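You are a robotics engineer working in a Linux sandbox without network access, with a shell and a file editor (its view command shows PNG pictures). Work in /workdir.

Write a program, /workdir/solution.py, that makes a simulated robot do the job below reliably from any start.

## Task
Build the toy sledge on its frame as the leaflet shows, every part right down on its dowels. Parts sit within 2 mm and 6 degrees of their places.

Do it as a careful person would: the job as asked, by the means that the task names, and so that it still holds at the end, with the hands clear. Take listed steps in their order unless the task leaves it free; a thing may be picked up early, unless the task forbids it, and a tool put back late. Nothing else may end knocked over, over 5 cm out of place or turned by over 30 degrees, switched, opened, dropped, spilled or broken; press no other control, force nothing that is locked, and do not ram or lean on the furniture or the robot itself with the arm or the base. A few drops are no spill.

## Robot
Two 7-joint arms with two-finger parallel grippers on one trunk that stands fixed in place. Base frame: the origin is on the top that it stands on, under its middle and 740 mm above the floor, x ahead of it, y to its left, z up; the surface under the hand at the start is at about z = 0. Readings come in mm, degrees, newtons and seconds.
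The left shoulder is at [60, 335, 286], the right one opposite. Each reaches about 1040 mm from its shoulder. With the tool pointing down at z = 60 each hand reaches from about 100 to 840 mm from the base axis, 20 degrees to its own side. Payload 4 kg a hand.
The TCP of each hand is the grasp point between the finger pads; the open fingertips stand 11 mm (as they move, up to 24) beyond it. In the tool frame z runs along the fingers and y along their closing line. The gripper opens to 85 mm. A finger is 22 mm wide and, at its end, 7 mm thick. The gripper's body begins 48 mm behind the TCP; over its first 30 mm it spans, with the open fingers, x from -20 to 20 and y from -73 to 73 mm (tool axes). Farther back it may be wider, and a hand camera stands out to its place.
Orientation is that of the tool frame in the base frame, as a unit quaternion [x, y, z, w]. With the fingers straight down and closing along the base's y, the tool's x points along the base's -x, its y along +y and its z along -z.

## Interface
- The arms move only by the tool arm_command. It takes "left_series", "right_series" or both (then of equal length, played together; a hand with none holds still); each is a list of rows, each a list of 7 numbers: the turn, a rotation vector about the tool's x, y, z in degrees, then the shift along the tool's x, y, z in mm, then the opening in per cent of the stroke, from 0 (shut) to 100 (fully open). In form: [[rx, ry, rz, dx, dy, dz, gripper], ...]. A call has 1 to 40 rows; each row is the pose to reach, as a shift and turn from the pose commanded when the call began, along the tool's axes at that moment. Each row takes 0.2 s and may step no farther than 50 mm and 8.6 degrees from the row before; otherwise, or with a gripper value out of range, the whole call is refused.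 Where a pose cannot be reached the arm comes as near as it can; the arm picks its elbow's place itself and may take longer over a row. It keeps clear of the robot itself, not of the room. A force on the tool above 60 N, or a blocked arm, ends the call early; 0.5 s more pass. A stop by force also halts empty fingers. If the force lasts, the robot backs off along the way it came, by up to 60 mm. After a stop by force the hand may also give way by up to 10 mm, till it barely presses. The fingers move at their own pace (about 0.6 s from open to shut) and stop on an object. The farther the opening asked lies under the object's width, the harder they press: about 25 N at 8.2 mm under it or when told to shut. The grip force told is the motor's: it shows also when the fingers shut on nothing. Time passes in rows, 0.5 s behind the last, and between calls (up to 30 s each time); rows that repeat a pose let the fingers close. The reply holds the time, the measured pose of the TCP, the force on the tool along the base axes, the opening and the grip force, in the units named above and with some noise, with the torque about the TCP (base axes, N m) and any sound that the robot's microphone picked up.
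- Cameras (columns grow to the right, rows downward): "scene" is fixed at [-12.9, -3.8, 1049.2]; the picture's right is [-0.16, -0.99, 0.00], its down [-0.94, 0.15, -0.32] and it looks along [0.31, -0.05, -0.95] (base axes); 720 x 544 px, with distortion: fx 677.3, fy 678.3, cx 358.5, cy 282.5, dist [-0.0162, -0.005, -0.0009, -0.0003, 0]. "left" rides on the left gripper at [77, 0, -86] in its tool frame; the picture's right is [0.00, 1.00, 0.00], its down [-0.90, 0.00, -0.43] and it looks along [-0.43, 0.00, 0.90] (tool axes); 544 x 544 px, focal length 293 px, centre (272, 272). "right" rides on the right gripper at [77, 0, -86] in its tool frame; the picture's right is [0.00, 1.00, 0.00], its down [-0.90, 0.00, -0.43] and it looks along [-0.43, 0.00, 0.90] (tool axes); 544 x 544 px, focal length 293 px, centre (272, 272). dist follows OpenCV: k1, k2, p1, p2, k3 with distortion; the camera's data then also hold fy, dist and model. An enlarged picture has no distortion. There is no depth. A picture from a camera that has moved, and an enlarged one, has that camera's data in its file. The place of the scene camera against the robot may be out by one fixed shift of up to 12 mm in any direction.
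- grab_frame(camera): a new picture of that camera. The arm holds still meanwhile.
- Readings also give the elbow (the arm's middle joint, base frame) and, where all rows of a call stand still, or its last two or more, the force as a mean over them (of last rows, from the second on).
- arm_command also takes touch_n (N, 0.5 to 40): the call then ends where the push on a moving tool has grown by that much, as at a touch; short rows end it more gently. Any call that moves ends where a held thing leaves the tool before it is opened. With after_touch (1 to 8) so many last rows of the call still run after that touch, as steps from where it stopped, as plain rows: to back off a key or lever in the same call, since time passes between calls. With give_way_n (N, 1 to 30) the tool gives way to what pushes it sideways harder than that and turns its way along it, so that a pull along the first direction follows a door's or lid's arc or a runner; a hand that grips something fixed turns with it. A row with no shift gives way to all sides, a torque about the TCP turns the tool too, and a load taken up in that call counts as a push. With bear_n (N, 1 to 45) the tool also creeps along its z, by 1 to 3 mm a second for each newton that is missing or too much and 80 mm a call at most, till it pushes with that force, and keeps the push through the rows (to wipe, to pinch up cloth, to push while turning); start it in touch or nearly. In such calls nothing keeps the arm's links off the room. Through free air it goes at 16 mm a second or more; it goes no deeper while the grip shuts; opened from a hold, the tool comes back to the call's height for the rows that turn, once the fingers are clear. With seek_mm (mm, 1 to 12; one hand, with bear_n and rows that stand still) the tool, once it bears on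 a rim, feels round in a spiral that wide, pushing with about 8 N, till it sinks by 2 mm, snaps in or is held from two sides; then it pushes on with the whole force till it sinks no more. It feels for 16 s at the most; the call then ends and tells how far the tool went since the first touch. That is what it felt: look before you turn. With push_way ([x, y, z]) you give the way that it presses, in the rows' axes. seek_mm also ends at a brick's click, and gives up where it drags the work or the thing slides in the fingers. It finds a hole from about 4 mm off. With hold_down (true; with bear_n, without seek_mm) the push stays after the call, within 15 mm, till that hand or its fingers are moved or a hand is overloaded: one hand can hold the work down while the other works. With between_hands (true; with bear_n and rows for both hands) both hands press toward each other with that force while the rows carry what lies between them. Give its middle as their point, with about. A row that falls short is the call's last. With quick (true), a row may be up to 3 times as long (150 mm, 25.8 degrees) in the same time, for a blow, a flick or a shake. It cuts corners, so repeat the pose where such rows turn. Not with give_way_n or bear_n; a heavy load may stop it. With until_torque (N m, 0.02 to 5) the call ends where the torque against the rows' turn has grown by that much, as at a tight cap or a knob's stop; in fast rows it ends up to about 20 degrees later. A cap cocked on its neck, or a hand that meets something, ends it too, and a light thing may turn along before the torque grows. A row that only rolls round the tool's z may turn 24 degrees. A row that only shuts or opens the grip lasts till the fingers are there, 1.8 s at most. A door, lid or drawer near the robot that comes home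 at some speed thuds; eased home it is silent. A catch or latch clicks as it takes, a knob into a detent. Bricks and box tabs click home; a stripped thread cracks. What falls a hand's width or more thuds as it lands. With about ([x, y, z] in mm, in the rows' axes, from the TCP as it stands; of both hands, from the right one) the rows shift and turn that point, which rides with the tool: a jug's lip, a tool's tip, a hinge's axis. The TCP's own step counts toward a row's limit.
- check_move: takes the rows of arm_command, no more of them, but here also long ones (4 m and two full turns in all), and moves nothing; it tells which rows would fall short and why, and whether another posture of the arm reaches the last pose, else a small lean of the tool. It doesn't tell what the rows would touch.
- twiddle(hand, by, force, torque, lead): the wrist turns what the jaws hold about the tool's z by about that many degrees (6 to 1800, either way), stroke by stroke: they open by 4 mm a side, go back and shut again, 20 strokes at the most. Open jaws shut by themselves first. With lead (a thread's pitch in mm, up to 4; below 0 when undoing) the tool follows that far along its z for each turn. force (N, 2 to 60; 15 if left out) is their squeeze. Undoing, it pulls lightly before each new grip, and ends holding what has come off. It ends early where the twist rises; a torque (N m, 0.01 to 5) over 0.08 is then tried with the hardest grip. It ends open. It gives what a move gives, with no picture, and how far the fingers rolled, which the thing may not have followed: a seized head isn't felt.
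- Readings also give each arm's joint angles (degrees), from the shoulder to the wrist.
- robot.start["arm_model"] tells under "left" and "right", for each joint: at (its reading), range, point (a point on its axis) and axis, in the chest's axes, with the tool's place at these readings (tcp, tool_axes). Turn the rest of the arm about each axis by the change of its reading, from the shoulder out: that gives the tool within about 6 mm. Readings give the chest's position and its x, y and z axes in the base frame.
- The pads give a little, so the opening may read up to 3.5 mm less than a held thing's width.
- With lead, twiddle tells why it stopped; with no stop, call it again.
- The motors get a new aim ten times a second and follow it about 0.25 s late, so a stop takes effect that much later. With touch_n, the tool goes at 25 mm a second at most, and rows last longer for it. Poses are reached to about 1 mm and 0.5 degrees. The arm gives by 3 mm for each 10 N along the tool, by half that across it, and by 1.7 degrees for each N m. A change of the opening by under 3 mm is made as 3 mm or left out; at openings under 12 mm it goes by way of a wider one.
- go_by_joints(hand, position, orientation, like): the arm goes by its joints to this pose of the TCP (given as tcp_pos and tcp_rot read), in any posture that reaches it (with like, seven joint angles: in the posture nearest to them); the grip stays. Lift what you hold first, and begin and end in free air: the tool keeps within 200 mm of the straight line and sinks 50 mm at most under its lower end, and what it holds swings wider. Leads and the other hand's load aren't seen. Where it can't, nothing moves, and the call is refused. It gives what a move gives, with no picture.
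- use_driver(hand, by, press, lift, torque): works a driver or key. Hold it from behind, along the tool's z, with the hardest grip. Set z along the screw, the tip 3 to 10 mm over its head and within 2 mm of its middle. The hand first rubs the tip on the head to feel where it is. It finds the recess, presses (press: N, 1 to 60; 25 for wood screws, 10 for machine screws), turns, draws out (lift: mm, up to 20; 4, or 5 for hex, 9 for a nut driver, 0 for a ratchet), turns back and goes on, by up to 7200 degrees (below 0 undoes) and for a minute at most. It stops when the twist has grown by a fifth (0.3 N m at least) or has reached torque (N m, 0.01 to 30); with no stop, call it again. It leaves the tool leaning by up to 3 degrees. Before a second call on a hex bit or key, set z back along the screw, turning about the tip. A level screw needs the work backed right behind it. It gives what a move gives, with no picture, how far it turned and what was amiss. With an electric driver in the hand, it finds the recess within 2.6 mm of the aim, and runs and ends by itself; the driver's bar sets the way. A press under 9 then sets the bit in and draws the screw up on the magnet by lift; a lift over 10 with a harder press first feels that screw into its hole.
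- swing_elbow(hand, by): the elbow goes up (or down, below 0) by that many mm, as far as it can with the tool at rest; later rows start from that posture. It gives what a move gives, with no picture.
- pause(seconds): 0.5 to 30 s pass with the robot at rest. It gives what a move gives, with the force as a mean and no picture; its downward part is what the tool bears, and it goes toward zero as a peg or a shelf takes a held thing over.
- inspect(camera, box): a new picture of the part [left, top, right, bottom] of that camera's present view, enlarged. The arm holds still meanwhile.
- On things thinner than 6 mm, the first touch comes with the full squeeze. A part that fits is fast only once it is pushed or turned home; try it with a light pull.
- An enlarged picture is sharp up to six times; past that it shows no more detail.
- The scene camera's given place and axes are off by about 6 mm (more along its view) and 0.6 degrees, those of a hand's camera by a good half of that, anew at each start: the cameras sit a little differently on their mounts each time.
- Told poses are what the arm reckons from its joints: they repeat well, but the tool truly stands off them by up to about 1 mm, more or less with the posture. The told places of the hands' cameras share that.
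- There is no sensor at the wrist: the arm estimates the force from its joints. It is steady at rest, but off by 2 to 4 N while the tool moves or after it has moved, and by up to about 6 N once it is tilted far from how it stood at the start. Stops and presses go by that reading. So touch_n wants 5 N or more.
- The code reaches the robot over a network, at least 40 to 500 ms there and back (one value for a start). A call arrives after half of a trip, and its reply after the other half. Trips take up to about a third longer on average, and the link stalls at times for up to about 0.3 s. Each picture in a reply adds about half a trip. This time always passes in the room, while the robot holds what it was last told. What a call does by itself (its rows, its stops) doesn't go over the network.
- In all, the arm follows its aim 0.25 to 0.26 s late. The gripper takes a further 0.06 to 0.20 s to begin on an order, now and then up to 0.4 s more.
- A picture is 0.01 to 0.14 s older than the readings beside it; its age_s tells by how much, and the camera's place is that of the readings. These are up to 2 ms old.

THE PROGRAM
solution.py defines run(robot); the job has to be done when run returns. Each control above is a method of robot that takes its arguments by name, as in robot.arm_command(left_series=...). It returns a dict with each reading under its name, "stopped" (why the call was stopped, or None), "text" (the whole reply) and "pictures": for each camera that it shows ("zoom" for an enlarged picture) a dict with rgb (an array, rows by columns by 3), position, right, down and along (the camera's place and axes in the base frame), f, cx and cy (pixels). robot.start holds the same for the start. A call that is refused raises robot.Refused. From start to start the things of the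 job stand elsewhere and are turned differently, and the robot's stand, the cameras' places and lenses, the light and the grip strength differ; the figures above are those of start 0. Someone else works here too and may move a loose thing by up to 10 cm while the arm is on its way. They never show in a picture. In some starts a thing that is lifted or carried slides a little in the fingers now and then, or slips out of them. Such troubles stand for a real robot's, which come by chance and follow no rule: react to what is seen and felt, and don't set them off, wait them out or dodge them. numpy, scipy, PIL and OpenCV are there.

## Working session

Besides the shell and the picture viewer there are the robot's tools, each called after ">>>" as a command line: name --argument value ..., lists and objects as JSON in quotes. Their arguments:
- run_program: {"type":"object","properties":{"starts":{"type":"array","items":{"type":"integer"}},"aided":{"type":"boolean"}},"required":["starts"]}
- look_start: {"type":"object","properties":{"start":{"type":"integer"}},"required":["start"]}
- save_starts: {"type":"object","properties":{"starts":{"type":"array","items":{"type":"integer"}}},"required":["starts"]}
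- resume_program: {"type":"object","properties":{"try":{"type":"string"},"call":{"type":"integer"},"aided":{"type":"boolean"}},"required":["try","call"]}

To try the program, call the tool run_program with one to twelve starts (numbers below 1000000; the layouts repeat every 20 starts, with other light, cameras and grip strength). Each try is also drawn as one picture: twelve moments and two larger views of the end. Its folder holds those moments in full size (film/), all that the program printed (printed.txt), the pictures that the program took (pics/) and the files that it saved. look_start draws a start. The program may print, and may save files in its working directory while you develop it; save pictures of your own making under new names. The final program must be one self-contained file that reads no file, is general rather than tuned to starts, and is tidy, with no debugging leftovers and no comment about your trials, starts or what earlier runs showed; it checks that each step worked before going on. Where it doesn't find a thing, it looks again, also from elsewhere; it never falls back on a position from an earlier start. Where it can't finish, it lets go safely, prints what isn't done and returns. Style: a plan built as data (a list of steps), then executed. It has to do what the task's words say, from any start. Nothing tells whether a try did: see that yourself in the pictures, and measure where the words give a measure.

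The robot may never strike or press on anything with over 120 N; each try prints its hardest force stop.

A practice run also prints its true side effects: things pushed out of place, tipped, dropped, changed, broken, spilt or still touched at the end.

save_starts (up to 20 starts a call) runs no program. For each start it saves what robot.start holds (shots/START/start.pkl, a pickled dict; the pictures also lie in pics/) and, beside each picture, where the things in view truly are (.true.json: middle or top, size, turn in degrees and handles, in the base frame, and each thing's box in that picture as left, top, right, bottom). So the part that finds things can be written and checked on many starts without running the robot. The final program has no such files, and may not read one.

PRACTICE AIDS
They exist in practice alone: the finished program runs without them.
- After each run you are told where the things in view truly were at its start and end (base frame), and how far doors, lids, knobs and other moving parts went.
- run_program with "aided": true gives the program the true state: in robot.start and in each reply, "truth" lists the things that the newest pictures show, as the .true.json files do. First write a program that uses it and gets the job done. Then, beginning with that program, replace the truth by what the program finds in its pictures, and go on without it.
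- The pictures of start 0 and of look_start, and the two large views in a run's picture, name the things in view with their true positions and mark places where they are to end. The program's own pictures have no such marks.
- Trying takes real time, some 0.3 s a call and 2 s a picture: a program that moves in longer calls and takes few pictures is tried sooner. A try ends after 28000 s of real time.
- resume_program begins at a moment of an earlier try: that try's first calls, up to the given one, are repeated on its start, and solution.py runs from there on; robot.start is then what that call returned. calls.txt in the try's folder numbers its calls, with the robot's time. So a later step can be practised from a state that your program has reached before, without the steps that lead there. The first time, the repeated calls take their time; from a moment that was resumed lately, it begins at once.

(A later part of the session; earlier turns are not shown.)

```bash
cd /workdir; ls -R runs/002_start0 | head -50; cat runs/002_start0/calls.txt
```

```text
runs/002_start0:
calls.txt
film
film.png
pics
printed.txt
solution.py

runs/002_start0/film:
00_0s.png
01_0s.png
02_0s.png
03_6s.png
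04_6s.png
05_6s.png
06_6s.png
07_6s.png
08_6s.png
09_7s.png
10_7s.png
11_7s.png

runs/002_start0/pics:
000_left.json
000_left.png
000_right.json
000_right.png
000_scene.json
000_scene.png
004_left.json
004_left.png
005_zoom.json
005_zoom.png
006_zoom.json
006_zoom.png
009_left.json
009_left.png
010_zoom.json
010_zoom.png
1 1.5 s arm_command
2 2.5 s arm_command
3 4.3 s arm_command
4 4.5 s grab_frame
5 4.7 s inspect
6 4.9 s inspect
7 6.3 s arm_command
8 6.5 s grab_frame
9 6.7 s inspect
```

View /workdir/runs/002_start0/film.png

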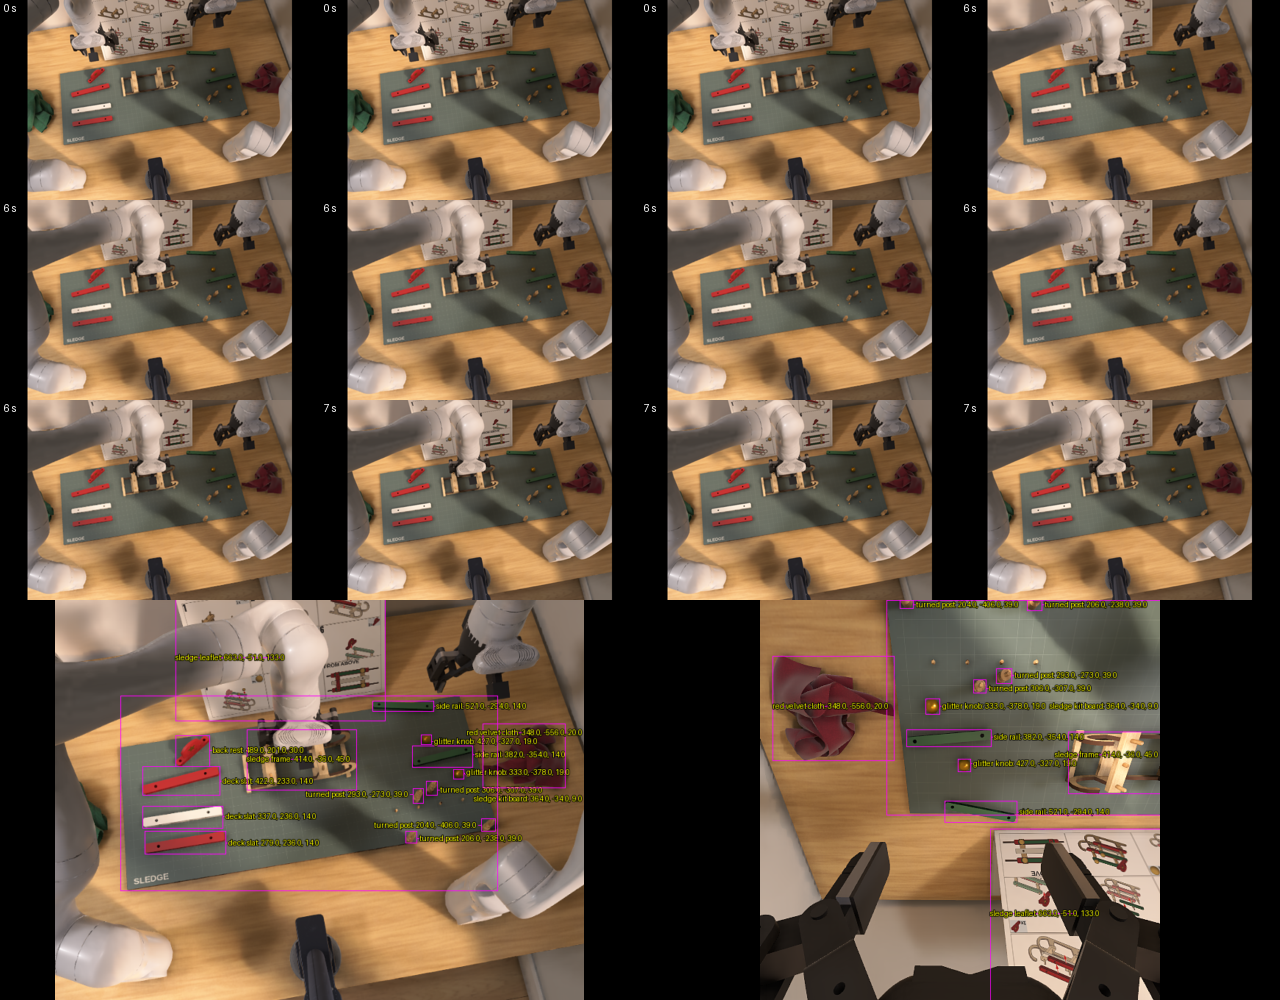

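```bash
cd /workdir; python3 -c "
import cv2, numpy as np
p='runs/002_start0/pics/'
a=cv2.rotate(cv2.imread(p+'004_left.png'),cv2.ROTATE_180); b=cv2.rotate(cv2.imread(p+'005_zoom.png'),cv2.ROTATE_180)
c=cv2.imread(p+'009_left.png'); d=cv2.imread(p+'010_zoom.png')
cv2.imwrite('tmp/a.png',np.vstack([np.hstack([a,b]),np.hstack([c,d])]))
"
```

```text
(no output)
```

View /workdir/tmp/a.png

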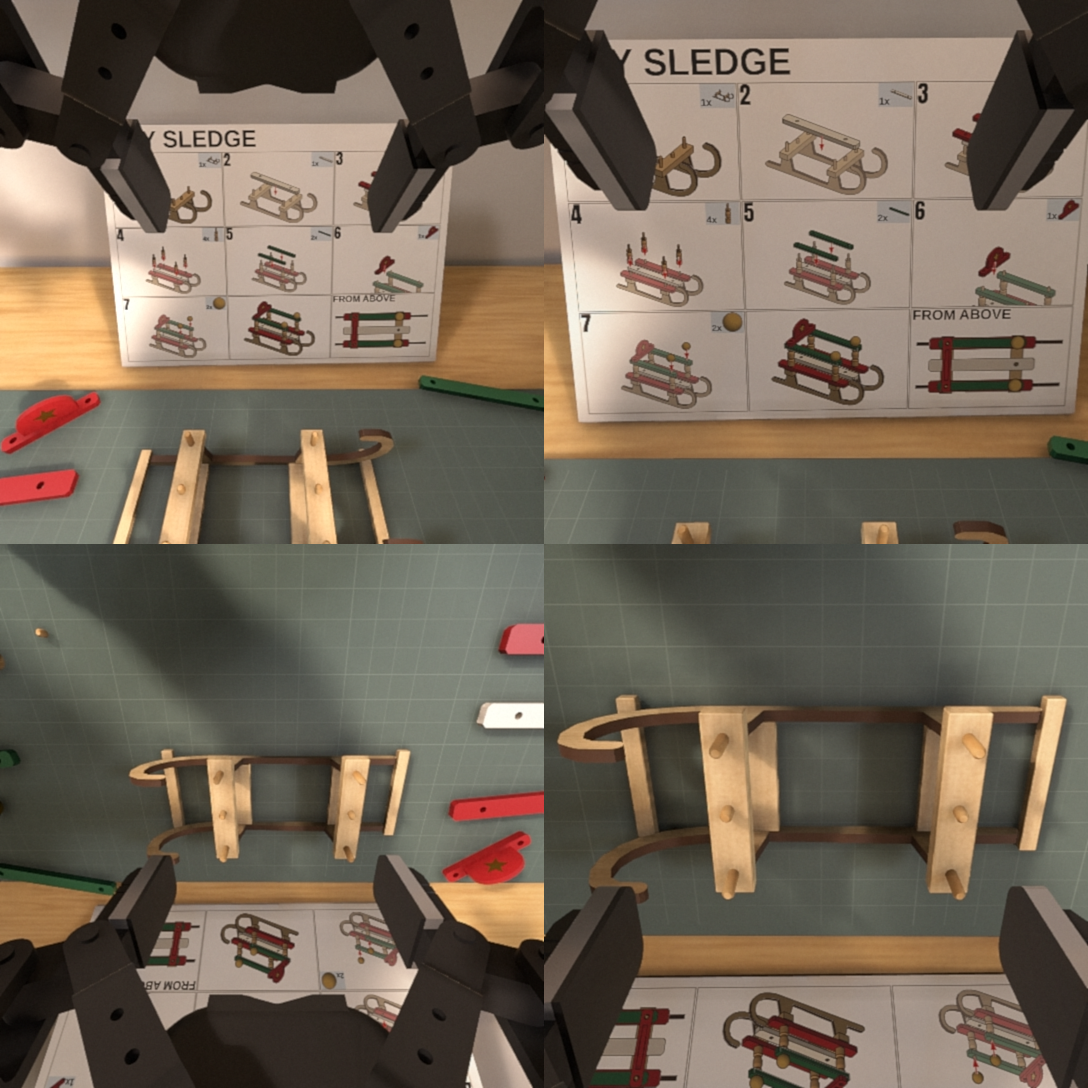

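```bash
cd /workdir; cat > solution.py <<'EOF'
import numpy as np, cv2, pickle
from scipy.spatial.transform import Rotation as Rot

def R_of(q): return Rot.from_quat(q).as_matrix()
def down(yaw=0.0, pitch=0.0):
    R0=np.diag([-1.,1.,-1.])
    return Rot.from_euler('z',yaw,degrees=True).as_matrix()@R0@Rot.from_euler('y',pitch,degrees=True).as_matrix()

def run(robot):
    st={'r':robot.start}
    def move(hand,p,R,g=100):
        r=st['r']; p0=np.array(r[hand+'_tcp_pos']); R0=R_of(r[hand+'_tcp_rot'])
        d=R0.T@(np.array(p)-p0); rv=Rot.from_matrix(R0.T@R).as_rotvec(degrees=True)
        n=int(max(np.linalg.norm(d)/35,np.linalg.norm(rv)/8,1))+1
        rows=[list(rv*k/n)+list(d*k/n)+[g] for k in range(1,n+1)]
        rows=[[float(x) for x in r_] for r_ in rows]
        st['r']=robot.arm_command(**{hand+'_series':rows})
        r=st['r']; print(hand,p,r[hand+'_tcp_pos'],r['stopped'],r[hand+'_joint angles'])
    def look(hand,target,dist,R,g=100):
        cam=np.array(target)-R@np.array([-0.43,0,0.903])*dist
        move(hand,cam-R@np.array([77,0,-86.]),R,g)
    def zoom(hand,P,size):
        r=st['r']; R=R_of(r[hand+'_tcp_rot']); c=np.array(r[hand+'_tcp_pos'])+R@np.array([77,0,-86.])
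        v=R.T@(np.array(P)-c); z=v@[-0.43,0,0.903]; x=v[1]/z*292.6+272; y=v@[-0.903,0,-0.43]/z*292.6+272
        h=max(45,size/2/z*292.6)
        x=np.clip(x,h,544-h); y=np.clip(y,h,544-h)
        robot.inspect(camera=hand,box=[int(x-h),int(y-h),int(x+h),int(y+h)])
    move('right',[400,-330,300],down())
    move('left',[400,130,330],down())
    move('left',[450,-40,300],down(0,-25))
    for x0,y0 in [(215,300),(305,300),(120,225),(215,225),(315,225),(110,150),(215,150),(320,150)]:
        robot.inspect(camera='left',box=[x0,y0+20-5,x0+110,y0+20+85])
    look('left',[414,-36,50],200,down(0,-40))
    zoom('left',[414,-36,50],260)
    zoom('left',[414,20,60],100)
    move('left',[400,130,230],down())
    look('left',[489,201,30],200,down(36,-35))
    zoom('left',[489,201,30],110)
    move('left',[400,200,230],down())
    look('left',[337,236,18],200,down(0,25))
    zoom('left',[337,236,18],200)
    look('right',[300,-290,40],170,down(0,-35))
    zoom('right',[300,-290,40],90)
    look('right',[300,-290,40],200,down(0,25))
    zoom('right',[300,-290,40],90)
    look('right',[333,-378,20],180,down(0,25))
    zoom('right',[333,-378,20],50)
    look('right',[333,-378,20],180,down(0,-30))
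    zoom('right',[333,-378,20],50)
    look('right',[382,-354,18],200,down(0,25))
    zoom('right',[382,-354,18],170)
EOF
```

```text
(no output)
```

>>> run_program --starts '[0]' --aided true

```text
start 0: the program ran to its end; ended at 27 s after 30 calls; force stops 0; side effects: none; picture: runs/003_start0/film.png
truly, at the start (base frame, mm): deck slat middle [337.0, 236.0, 14.0], turned -90.0 degrees; deck slat middle [279.0, 236.0, 14.0], turned -90.0 degrees; deck slat middle [422.0, 233.0, 14.0], turned -84.0 degrees; turned post middle [206.0, -238.0, 39.0], turned -18.0 degrees; turned post middle [306.0, -307.0, 39.0], turned 6.0 degrees; turned post middle [204.0, -406.0, 39.0], turned 139.0 degrees; turned post middle [293.0, -273.0, 39.0], turned 59.0 degrees; side rail middle [521.0, -294.0, 14.0], turned 78.0 degrees; side rail middle [382.0, -354.0, 14.0], turned 95.0 degrees; back rest middle [489.0, 201.0, 30.0], turned -54.0 degrees; glitter knob middle [333.0, -378.0, 19.0], turned 146.0 degrees; glitter knob middle [427.0, -327.0, 19.0], turned -172.0 degrees; sledge frame middle [414.0, -36.0, 45.0], turned -90.0 degrees; sledge kit board middle [364.0, -34.0, 9.0], turned -90.0 degrees; sledge leaflet middle [663.0, -51.0, 133.0], turned -89.0 degrees; red velvet cloth middle [348.0, -556.0, 20.0], its own corners [[416.0, -607.0, 2.0], [376.0, -515.0, 0.0], [349.0, -445.0, 0.0], [281.0, -546.0, 2.0]], 17% lying open
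truly, at the end (base frame, mm): deck slat middle [337.0, 236.0, 14.0], turned -90.0 degrees; deck slat middle [279.0, 236.0, 14.0], turned -90.0 degrees; deck slat middle [422.0, 233.0, 14.0], turned -84.0 degrees; turned post middle [206.0, -238.0, 39.0], turned -18.0 degrees; turned post middle [306.0, -307.0, 39.0], turned 6.0 degrees; turned post middle [204.0, -406.0, 39.0], turned 139.0 degrees; turned post middle [293.0, -273.0, 39.0], turned 59.0 degrees; side rail middle [521.0, -294.0, 14.0], turned 78.0 degrees; side rail middle [382.0, -354.0, 14.0], turned 95.0 degrees; back rest middle [489.0, 201.0, 30.0], turned -54.0 degrees; glitter knob middle [333.0, -378.0, 19.0], turned 146.0 degrees; glitter knob middle [427.0, -327.0, 19.0], turned -172.0 degrees; red velvet cloth middle [348.0, -556.0, 20.0], its own corners [[416.0, -607.0, 2.0], [376.0, -515.0, 0.0], [349.0, -445.0, 0.0], [281.0, -546.0, 2.0]], 17% lying open; green t-shirt middle [383.0, 503.0, 32.0], its own corners (two of the hem, then the upper outer ends) [[378.0, 582.0, 1.0], [387.0, 510.0, 1.0], [285.0, 454.0, 1.0], [460.0, 558.0, 1.0]], the middle of its top edge [361.0, 419.0, 5.0], 20% lying open; sledge frame middle [414.0, -36.0, 45.0], turned -90.0 degrees; sledge kit board middle [364.0, -34.0, 9.0], turned -90.0 degrees
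right [400, -330, 300] [399.4, -330.7, 299.8] None [-61.7, 27.4, -88.7, 100.8, 28.0, 79.6, 147.8]
left [400, 130, 330] [399.4, 130.3, 330.3] None [4.3, 14.3, -33.8, 88.3, 8.2, 79.7, 141.2]
left [450, -40, 300] [450.0, -42.0, 299.8] None [34.7, 24.7, -30.3, 85.3, 37.6, 65.1, 105.0]
left [346.29789214 -36.         116.68271583] [346.5, -35.2, 116.6] None [64.3, 35.7, -16.9, 119.2, 77.6, 50.6, 36.7]
left [400, 130, 230] [400.6, 130.3, 230.2] None [-15.8, 33.4, -70.8, 100.6, 33.2, 70.6, 116.5]
left [439.13809888 164.77320831 102.32959546] [439.2, 164.8, 102.6] None [36.3, 34.2, -17.2, 121.8, 68.6, 49.2, 35.3]
left [400, 200, 230] [400.1, 200.6, 229.5] None [-30.0, 30.2, -74.0, 106.0, 31.5, 68.3, 125.5]
left [368.82291748 236.         107.54028101] [368.8, 235.9, 107.5] None [-24.3, 53.4, -61.4, 102.4, 32.2, 74.2, 130.2]
right [ 264.47254775 -290.           97.53790261] [318.3, -306.1, 178.8] None [-95.2, 17.0, -115.3, 144.9, 47.2, 30.3, 122.6]
right [ 331.82291748 -290.          129.54028101] [332.1, -289.5, 129.3] None [-33.4, 46.4, -61.9, 110.0, 29.5, 73.1, 136.6]
right [ 364.98467864 -378.           89.53784532] [365.3, -378.6, 89.9] None [-41.0, 52.1, -57.0, 105.6, 37.6, 74.5, 146.2]
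right [ 294.38358984 -378.           86.08558441] [320.1, -377.8, 87.4] None [-63.4, 34.2, -69.4, 144.9, 75.0, 32.8, 111.9]
right [ 413.82291748 -354.          107.54028101] [414.1, -354.2, 107.8] None [-37.4, 57.5, -63.6, 95.2, 40.0, 84.1, 141.8]
```

```bash
cd /workdir; ls runs/003_start0/pics/*zoom.png; python3 -c "
import cv2, numpy as np, glob
f=sorted(glob.glob('runs/003_start0/pics/*zoom.png'))
ims=[cv2.resize(cv2.rotate(cv2.imread(x),cv2.ROTATE_180),(500,500)) for x in f]
a=ims[:8]+[ims[0]*0]
cv2.imwrite('tmp/a.png',np.vstack([np.hstack(a[i:i+3]) for i in (0,3,6)]))
a=(ims[8:]+[ims[0]*0]*3)[:9]
cv2.imwrite('tmp/b.png',np.vstack([np.hstack(a[i:i+3]) for i in (0,3,6)]))
"
```

```text
runs/003_start0/pics/004_zoom.png
runs/003_start0/pics/005_zoom.png
runs/003_start0/pics/006_zoom.png
runs/003_start0/pics/007_zoom.png
runs/003_start0/pics/009_zoom.png
runs/003_start0/pics/010_zoom.png
runs/003_start0/pics/011_zoom.png
runs/003_start0/pics/012_zoom.png
runs/003_start0/pics/014_zoom.png
runs/003_start0/pics/015_zoom.png
runs/003_start0/pics/019_zoom.png
runs/003_start0/pics/023_zoom.png
runs/003_start0/pics/025_zoom.png
runs/003_start0/pics/027_zoom.png
runs/003_start0/pics/030_zoom.png
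runs/003_start0/pics/032_zoom.png
runs/003_start0/pics/034_zoom.png
```

View /workdir/tmp/a.png

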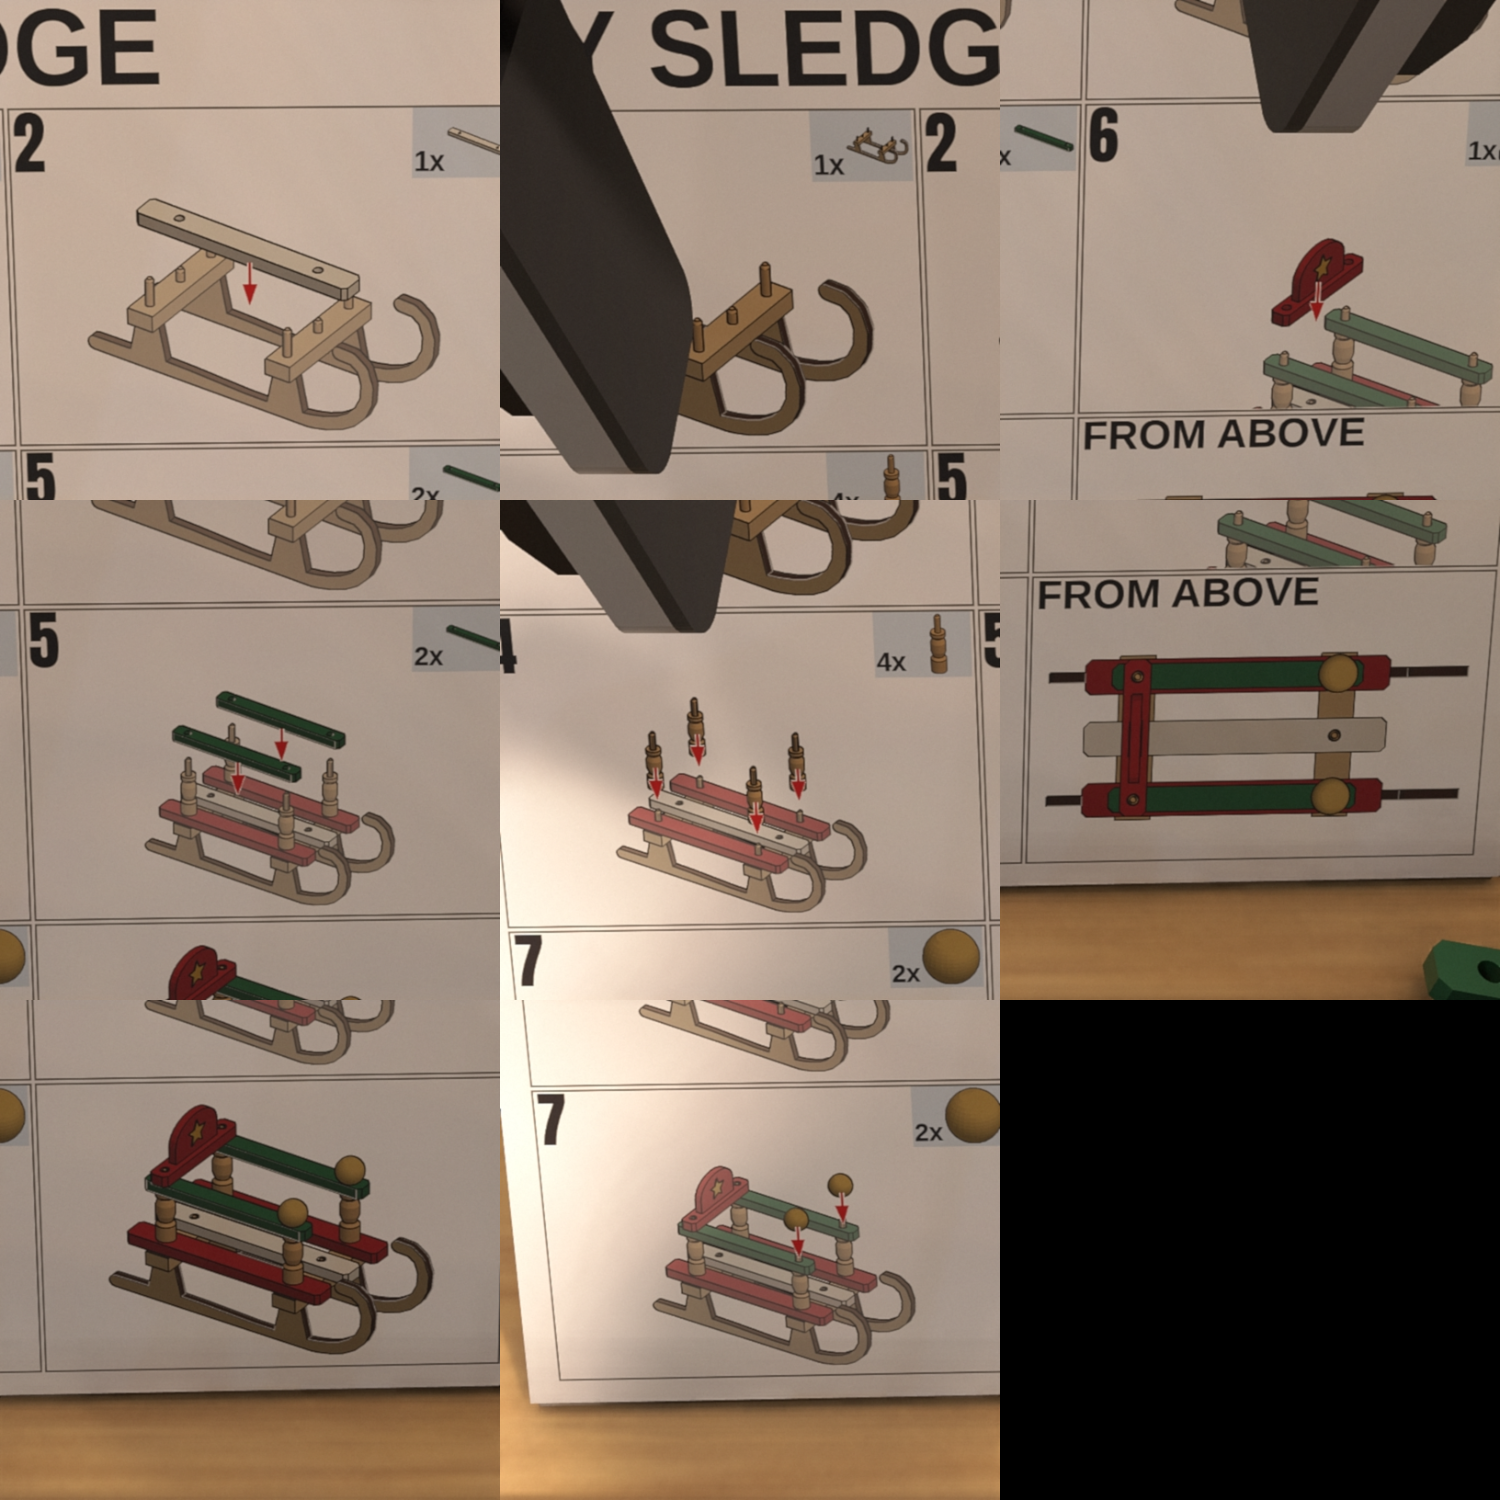

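View /workdir/tmp/b.png

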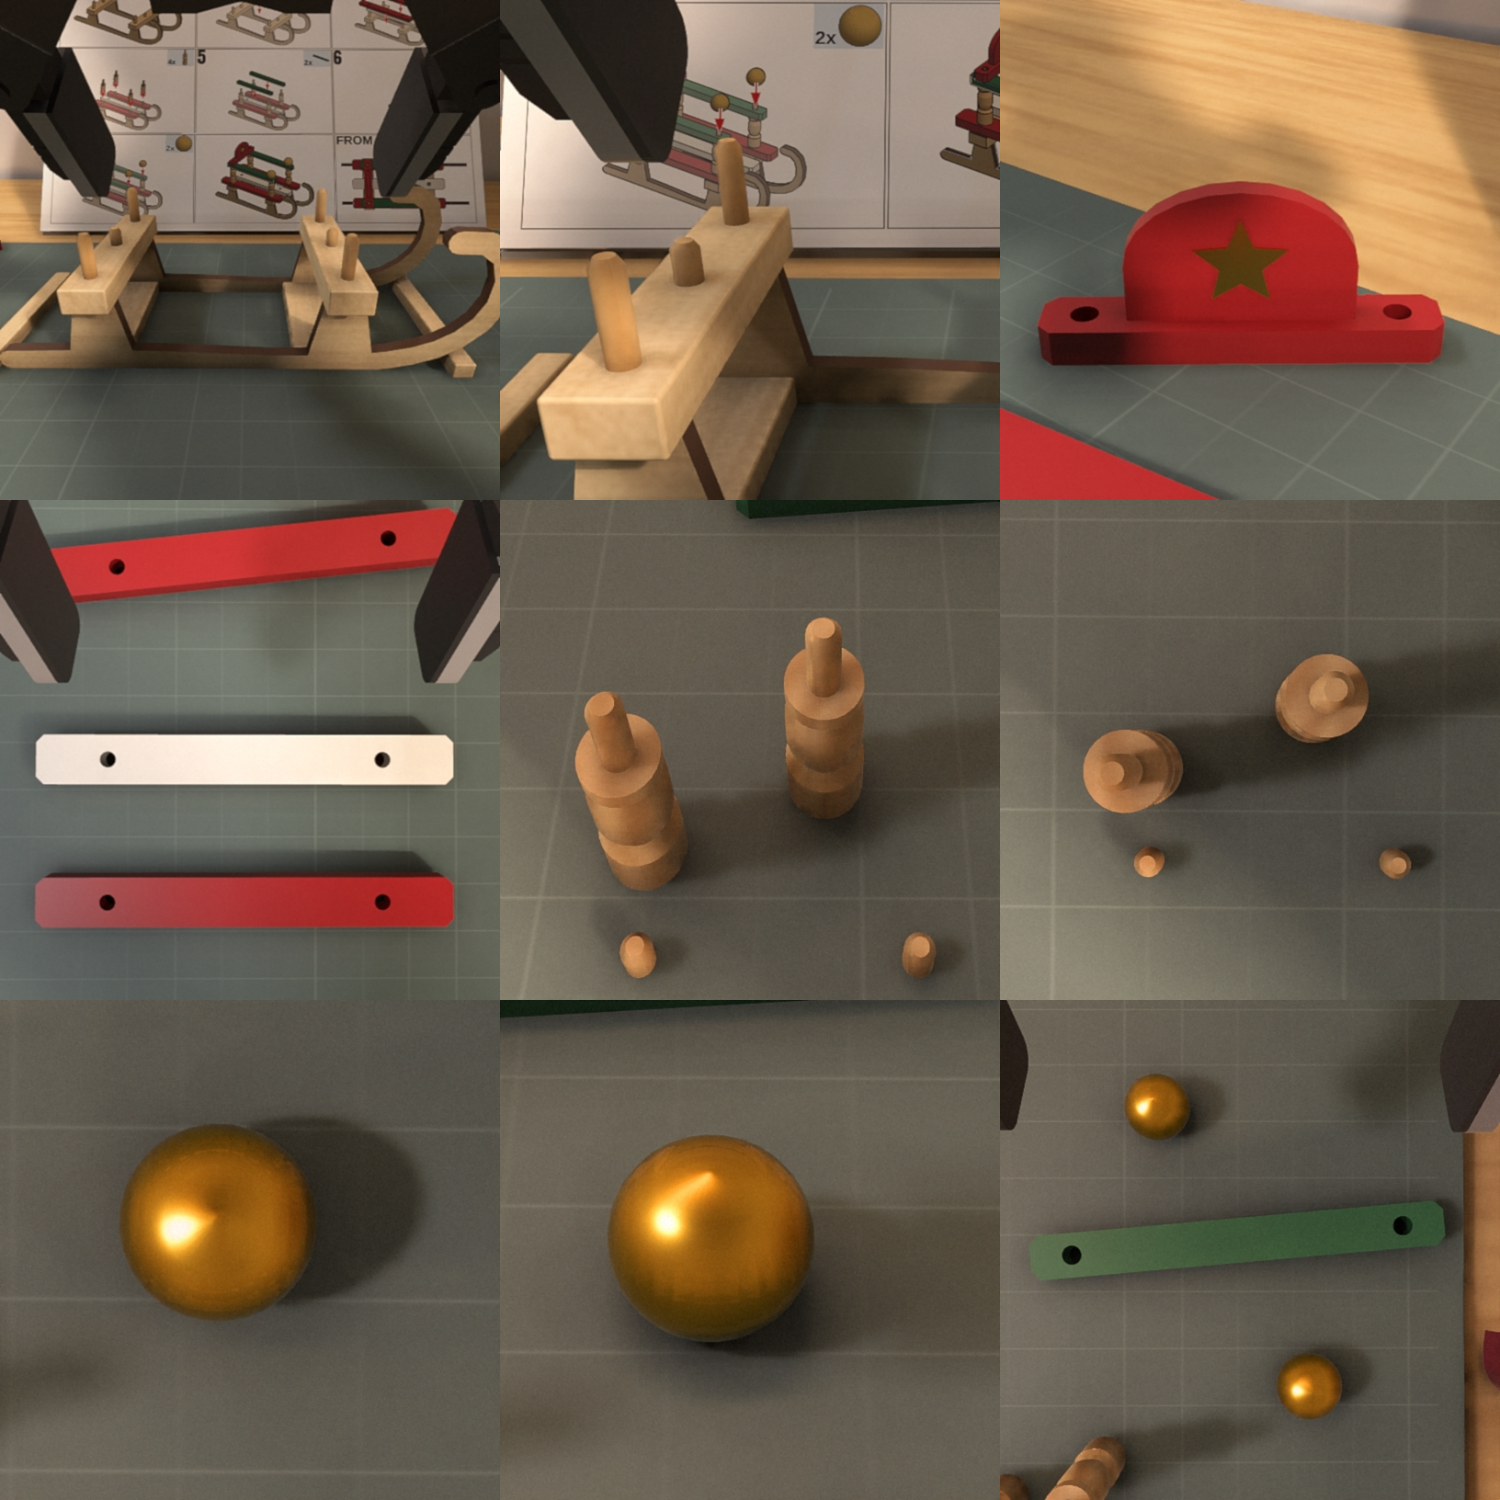

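```bash
cd /workdir; which gcc cc g++ clang; python3 --version; python3 -c "
import pickle, numpy as np, json
from scipy.spatial.transform import Rotation as Rot
np.set_printoptions(precision=1,suppress=True,linewidth=200)
for i in range(20):
    d=pickle.load(open(f'shots/{i}/start.pkl','rb'))
    m=d['arm_model']; P=d['pictures']
    R=Rot.from_quat(d['left_tcp_rot']).as_matrix()
    print(i,d['chest position'],m['left']['point'][0],m['right']['point'][0],d['left_tcp_pos'],d['right_tcp_pos'],P['left']['f'],P['right']['f'],P['left']['rgb'].shape[:2],R.T@(P['left']['position']-d['left_tcp_pos']),P['scene']['position'], 'dist' in P['left'])
for i in range(20):
    seen=[]
    for c in ('scene','left','right'):
        for t in json.load(open(f'shots/{i}/pics/000_{c}.true.json'))['things']:
            k=(t['name'],tuple(t['centre']),t.get('yaw'),t.get('tilt'))
            if k not in seen: seen.append(k)
    print(i,[k for k in seen if k[3] or (i==16 and 'post' in k[0])], set(k[0] for k in seen)-{'deck slat','turned post','side rail','back rest','glitter knob','sledge frame','sledge kit board','sledge leaflet','red velvet cloth','green t-shirt'})
"
python3 -c "
import cv2, numpy as np
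ims=[cv2.imread(f'/workdir/shots/{i}/pics/000_scene.png') for i in (10,14,16,17,19,12)]
cv2.imwrite(f'/workdir/tmp/a.png',np.vstack([np.hstack(ims[:2]),np.hstack(ims[2:4]),np.hstack(ims[4:])]))
"
```

```text
Python 3.13.15
0 [0.0, 0.1, 285.9] [60.0, 330.0, -128.3] [60.0, -330.0, -128.3] [441.5, 128.8, 295.1] [481.4, -252.8, 315.6] 292.6 292.6 (544, 544) [ 77.5   1.4 -86.9] [ -12.9   -3.8 1049.2] False
1 [-0.1, -0.2, 285.9] [60.0, 330.0, -128.3] [60.0, -330.0, -128.3] [480.9, 365.4, 362.2] [536.1, -90.7, 295.8] 292.6 292.6 (544, 544) [ 75.6   0.2 -86.7] [-176.6 -457.1  845.2] False
2 [0.1, -0.1, 285.7] [60.0, 330.0, -128.3] [60.0, -330.0, -128.3] [482.1, 250.7, 293.2] [440.6, -131.7, 311.0] 292.6 292.6 (544, 544) [ 76.2  -1.3 -86.9] [  86.8   84.5 1107.2] False
3 [0.2, -0.0, 285.6] [60.0, 330.0, -128.3] [60.0, -330.0, -128.3] [401.3, 224.4, 309.0] [424.2, -177.9, 338.2] 292.6 292.6 (544, 544) [ 77.3   0.7 -86.6] [  65.1   12.4 1078.7] False
4 [0.1, 0.0, 285.9] [60.0, 330.0, -128.3] [60.0, -330.0, -128.3] [489.1, 237.3, 279.3] [435.3, -145.6, 338.4] 292.6 292.6 (544, 544) [ 76.8  -1.4 -87. ] [-63.2 384.  904.8] False
5 [0.0, 0.2, 285.9] [60.0, 330.0, -128.3] [60.0, -330.0, -128.3] [515.5, 356.3, 293.2] [375.2, -24.6, 292.8] 292.6 292.6 (544, 544) [ 75.8  -0.7 -86.8] [ 54.5 913.6 498.9] False
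6 [-0.1, -0.1, 285.9] [60.0, 330.0, -128.3] [60.0, -330.0, -128.3] [416.3, 194.7, 295.9] [368.4, -76.8, 321.2] 292.6 292.6 (544, 544) [ 75.6  -0.4 -86.9] [-656.4 1560.1 1382.3] False
7 [0.0, 0.1, 285.7] [60.0, 330.0, -128.3] [60.0, -330.0, -128.3] [438.4, 320.9, 342.7] [458.7, -35.0, 361.9] 292.6 292.6 (544, 544) [ 77.4   1.5 -86.9] [-328.5 -457.5 1199.1] False
8 [-0.1, -0.1, 285.9] [60.0, 330.0, -128.3] [60.0, -330.0, -128.3] [436.1, 146.1, 332.8] [472.8, -267.9, 287.0] 292.6 292.6 (544, 544) [ 76.7  -1.5 -86.8] [-173.8  416.5  798.8] False
9 [-0.1, -0.1, 285.7] [60.0, 330.0, -128.3] [60.0, -330.0, -128.3] [438.8, 137.7, 309.9] [434.7, -150.2, 315.2] 292.6 292.6 (544, 544) [ 77.5   1.4 -86.9] [  29.5  155.8 1109.8] False
10 [-0.1, 0.3, 286.0] [60.0, 330.0, -128.3] [60.0, -330.0, -128.3] [403.6, 220.1, 373.6] [453.5, -75.7, 343.0] 292.6 292.6 (544, 544) [ 77.4   1.5 -87.1] [101.7 788.8 640.7] False
11 [0.0, -0.1, 286.0] [60.0, 330.0, -128.3] [60.0, -330.0, -128.3] [498.6, 215.2, 298.3] [364.8, -90.8, 347.3] 292.6 292.6 (544, 544) [ 76.9  -1.5 -86.7] [-153.7  506.9  915. ] False
12 [0.0, 0.1, 285.9] [60.0, 330.0, -128.3] [60.0, -330.0, -128.3] [362.9, 99.4, 377.9] [420.1, -187.6, 353.6] 292.6 292.6 (544, 544) [ 77.8  -0.5 -86.7] [-602.4 1298.1 1596.1] False
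13 [0.0, -0.1, 285.9] [60.0, 330.0, -128.3] [60.0, -330.0, -128.3] [334.6, 171.7, 380.4] [430.4, -160.1, 353.7] 292.6 292.6 (544, 544) [ 76.6  -1.  -86.8] [-772.4 1001.8  986.5] False
14 [-0.1, 0.2, 285.8] [60.0, 330.0, -128.3] [60.0, -330.0, -128.3] [453.6, 75.0, 368.6] [412.8, -203.4, 334.1] 292.6 292.6 (544, 544) [ 75.8  -0.9 -86.9] [-381.1  869.3  808. ] False
15 [-0.0, -0.1, 285.8] [60.0, 330.0, -128.3] [60.0, -330.0, -128.3] [407.6, 359.8, 367.3] [371.7, -54.8, 325.7] 292.6 292.6 (544, 544) [ 75.1   0.2 -87. ] [-397.7  787.6 1017.9] False
16 [-0.1, 0.1, 285.7] [60.0, 330.0, -128.3] [60.0, -330.0, -128.3] [394.0, 237.5, 327.0] [373.6, -45.7, 301.0] 292.6 292.6 (544, 544) [ 78.5   0.  -86.6] [ -60.   -57.8 1082.6] False
17 [0.1, 0.0, 285.6] [60.0, 330.0, -128.3] [60.0, -330.0, -128.3] [442.2, 125.6, 326.4] [426.8, -171.1, 338.9] 292.6 292.6 (544, 544) [ 76.9  -1.5 -87.3] [-223.8  473.1  810. ] False
18 [-0.1, 0.0, 285.8] [60.0, 330.0, -128.3] [60.0, -330.0, -128.3] [418.8, 188.6, 323.3] [439.7, -133.7, 274.9] 292.6 292.6 (544, 544) [ 75.8   1.2 -86.9] [-598.6 1128.3 1133.6] False
19 [-0.2, -0.0, 285.7] [60.0, 330.0, -128.3] [60.0, -330.0, -128.3] [378.4, 500.0, 319.5] [452.8, 81.1, 302.9] 292.6 292.6 (544, 544) [ 77.    1.2 -86.5] [-515.2  980.7 1539.4] False
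0 [] set()
1 [('side rail', (539.0, -304.0, 12.0), 3.0, 6)] set()
2 [('deck slat', (181.0, 219.0, 11.0), -57.0, 7), ('turned post', (162.0, -333.0, 7.0), 96.0, 91)] set()
3 [] set()
4 [] set()
5 [] set()
6 [('turned post', (144.0, -414.0, 7.0), -19.0, 91)] set()
7 [('deck slat', (196.0, 265.0, 13.0), 126.0, 9), ('turned post', (168.0, -199.0, 7.0), -92.0, 91)] set()
8 [('deck slat', (188.0, 169.0, 12.0), 152.0, 6)] set()
9 [('glitter knob', (567.0, -407.0, 10.0), -41.0, 147)] set()
10 [('turned post', (168.0, -194.0, 7.0), 98.0, 91), ('back rest', (542.0, 333.0, 28.0), -29.0, 10)] set()
11 [] set()
12 [] set()
13 [] set()
14 [] set()
15 [] set()
16 [('deck slat', (145.0, 214.0, 12.0), -83.0, 22), ('turned post', (131.0, -177.0, 30.0), 70.0, 0), ('turned post', (53.0, -239.0, 30.0), 61.0, 0), ('turned post', (92.0, -216.0, 30.0), -31.0, 0)] set()
17 [] set()
18 [] set()
19 [] set()which: no gcc in (/usr/local/sbin:/usr/local/bin:/usr/sbin:/usr/bin:/sbin:/bin)
which: no cc in (/usr/local/sbin:/usr/local/bin:/usr/sbin:/usr/bin:/sbin:/bin)
which: no g++ in (/usr/local/sbin:/usr/local/bin:/usr/sbin:/usr/bin:/sbin:/bin)
which: no clang in (/usr/local/sbin:/usr/local/bin:/usr/sbin:/usr/bin:/sbin:/bin)
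```

View /workdir/tmp/a.png

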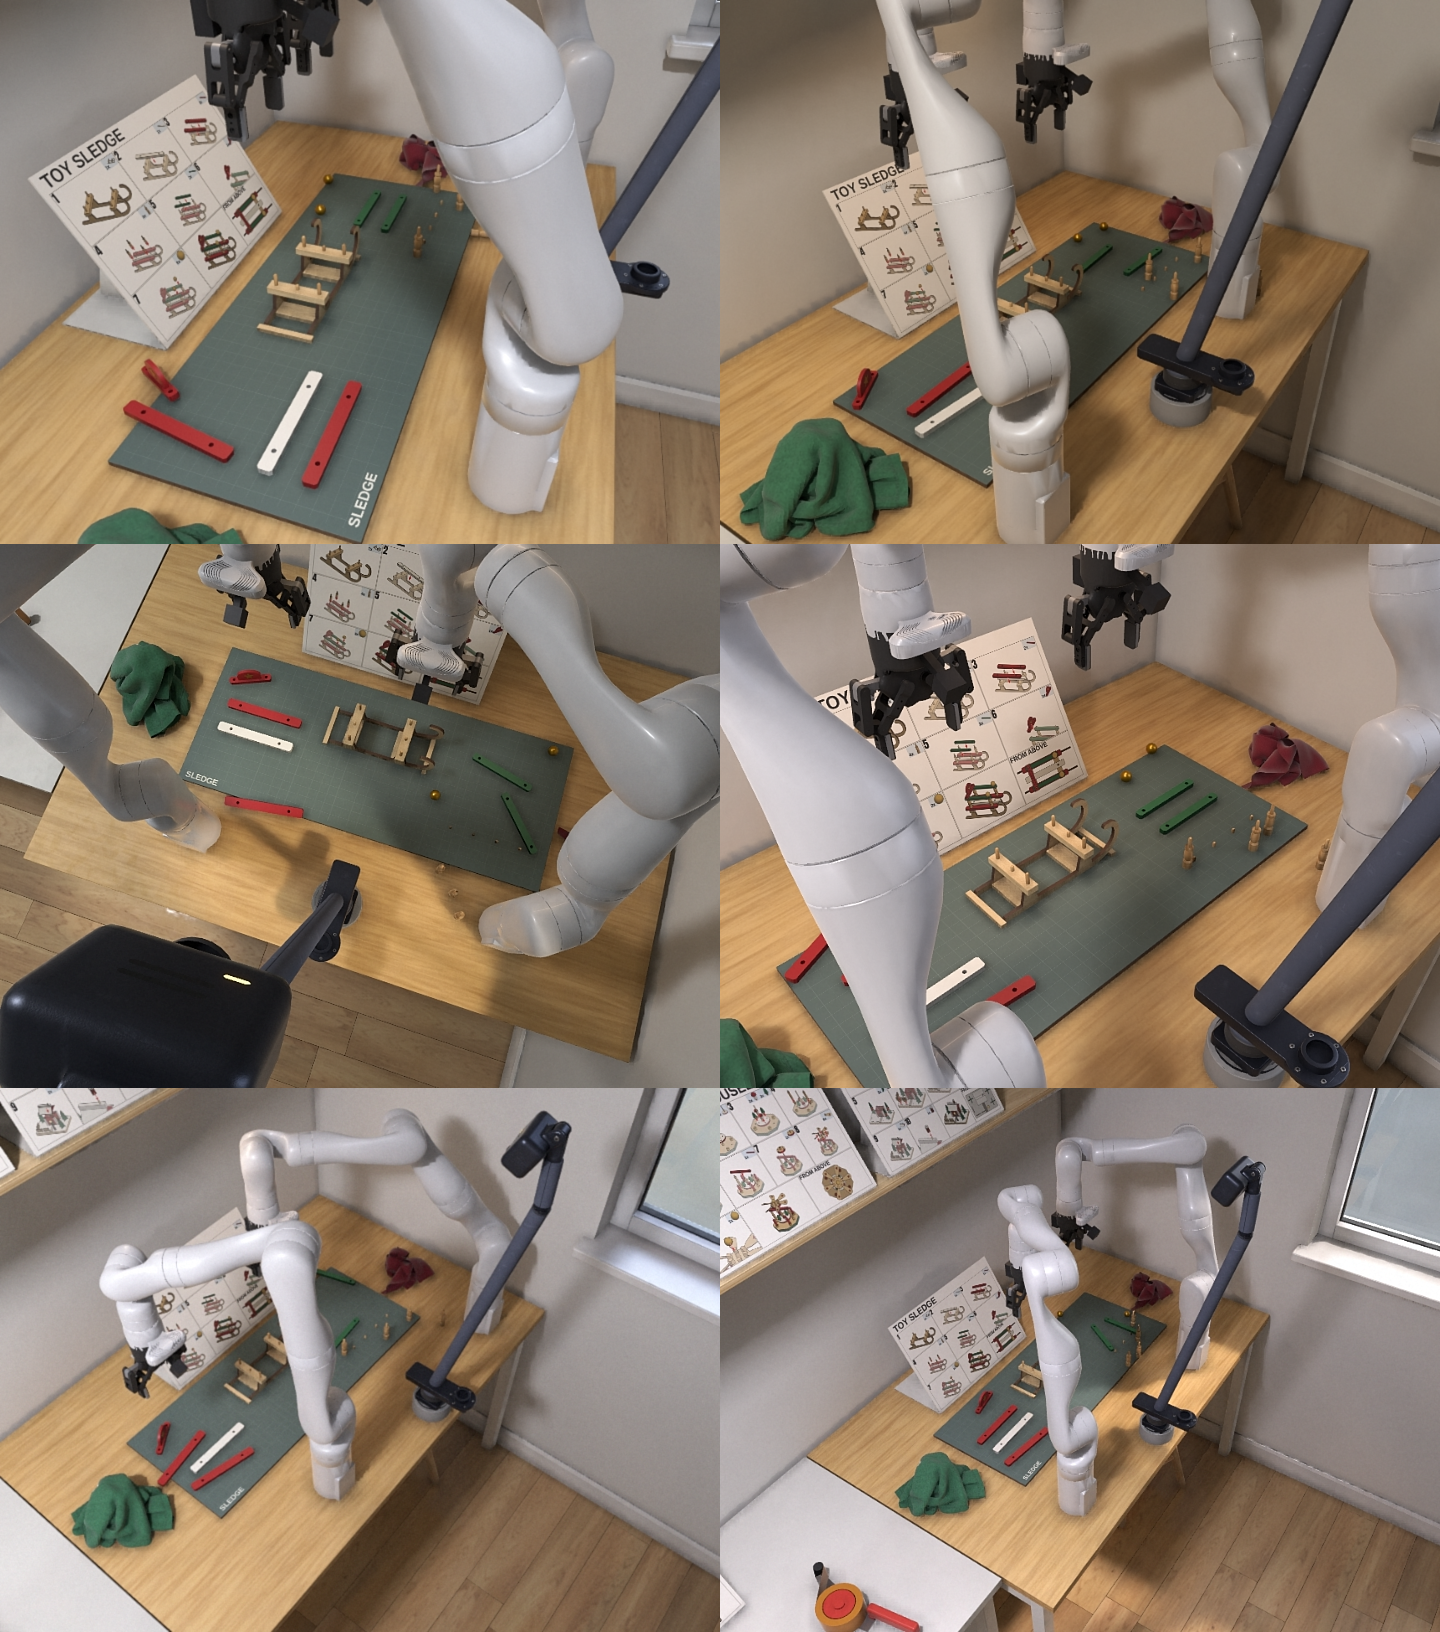

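```bash
cd /workdir; python3 -c "
import cv2, numpy as np
ims=[cv2.resize(cv2.imread(f'shots/{i}/pics/000_left.png')[290:400,90:200],None,fx=2.5,fy=2.5) for i in range(10)]
for im in ims:
    cv2.line(im,(200,0),(200,275),(0,255,0),1); cv2.line(im,(0,70),(275,70),(0,255,0),1)
cv2.imwrite('tmp/a.png',np.vstack([np.hstack(ims[:5]),np.hstack(ims[5:])]))
"
cat > solution.py <<'EOF'
import numpy as np, cv2, pickle, time
from scipy.spatial.transform import Rotation as Rot

def R_of(q): return Rot.from_quat(q).as_matrix()
def down(yaw=0.0, pitch=0.0):
    R0=np.diag([-1.,1.,-1.])
    return Rot.from_euler('z',yaw,degrees=True).as_matrix()@R0@Rot.from_euler('y',pitch,degrees=True).as_matrix()

def run(robot):
    st={'r':robot.start}; log=[]
    def move(hand,p,R,g=100):
        r=st['r']; p0=np.array(r[hand+'_tcp_pos']); R0=R_of(r[hand+'_tcp_rot'])
        d=R0.T@(np.array(p)-p0); rv=Rot.from_matrix(R0.T@R).as_rotvec(degrees=True)
        n=int(max(np.linalg.norm(d)/35,np.linalg.norm(rv)/8,1))+1
        rows=[list(rv*k/n)+list(d*k/n)+[g] for k in range(1,n+1)]
        rows=[[float(x) for x in r_] for r_ in rows]
        c=robot.check_move(**{hand+'_series':rows[-1:]})
        print('CHECK',{k:v for k,v in c.items() if k not in('truth','pictures')})
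        st['r']=robot.arm_command(**{hand+'_series':rows+rows[-1:]})
        r=st['r']; print(hand,np.round(p),r[hand+'_tcp_pos'],r['stopped'],r[hand+'_joint angles'])
    def look(hand,target,dist,R,g=100):
        cam=np.array(target)-R@np.array([-0.43,0,0.903])*dist
        move(hand,cam-R@np.array([77,0,-86.]),R,g)
    def zoom(hand,P,size,tag):
        r=st['r']; R=R_of(r[hand+'_tcp_rot']); c=np.array(r[hand+'_tcp_pos'])+R@np.array([77,0,-86.])
        v=R.T@(np.array(P)-c); z=v@[-0.43,0,0.903]; x=v[1]/z*292.6+272; y=v@[-0.903,0,-0.43]/z*292.6+272
        h=min(271,max(45,size/2/z*292.6))
        x=np.clip(x,h,544-h); y=np.clip(y,h,544-h)
        t=time.time()
        q=robot.inspect(camera=hand,box=[int(x-h),int(y-h),int(x+h),int(y+h)])
        if len(log)==0: print(q.keys(),q['text'],time.time()-t)
        log.append(dict(tag=tag,hand=hand,pic=q['pictures']['zoom'],move={k:v for k,v in r.items() if k not in('pictures',)},reply={k:v for k,v in q.items() if k!='pictures'}))
    move('right',[400,-330,300],down())
    move('left',[400,130,300],down())
    F=[414,-36,55]
    for yaw,pit,d in [(0,0,230),(0,-25,230),(45,0,230),(90,25,230),(90,0,250),(135,5,230),(180,0,230),(225,0,230),(270,0,230),(270,25,230),(180,25,230),(90,-25,250)]:
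        look('left',F,d,down(yaw,pit)); zoom('left',F,200,'frame')
    move('left',[400,200,230],down(45))
    B=[489,201,30]
    for yaw,pit,d in [(36,-15,200),(126,0,200),(216,0,200),(216,25,200)]:
        look('left',B,d,down(yaw,pit)); zoom('left',B,120,'rest')
    S=[337,236,14]
    for yaw,pit,d in [(180,25,200),(135,0,220),(90,0,220),(180,-20,220)]:
        look('left',S,d,down(yaw,pit)); zoom('left',S,200,'slat')
    move('left',[400,300,300],down(90))
    S=[306,-307,40]
    for yaw,pit,d in [(0,25,200),(90,0,200),(90,-30,200),(180,0,200),(180,-35,200),(270,-30,200)]:
        look('right',S,d,down(yaw,pit)); zoom('right',S,80,'post')
    S=[427,-327,18]
    for yaw,pit,d in [(270,-30,200),(180,0,200),(90,-30,200),(0,-30,200)]:
        look('right',S,d,down(yaw,pit)); zoom('right',S,60,'knob'); zoom('right',[382,-354,14],170,'rail')
    pickle.dump(log,open('log.pkl','wb'))
EOF
```

```text
(no output)
```

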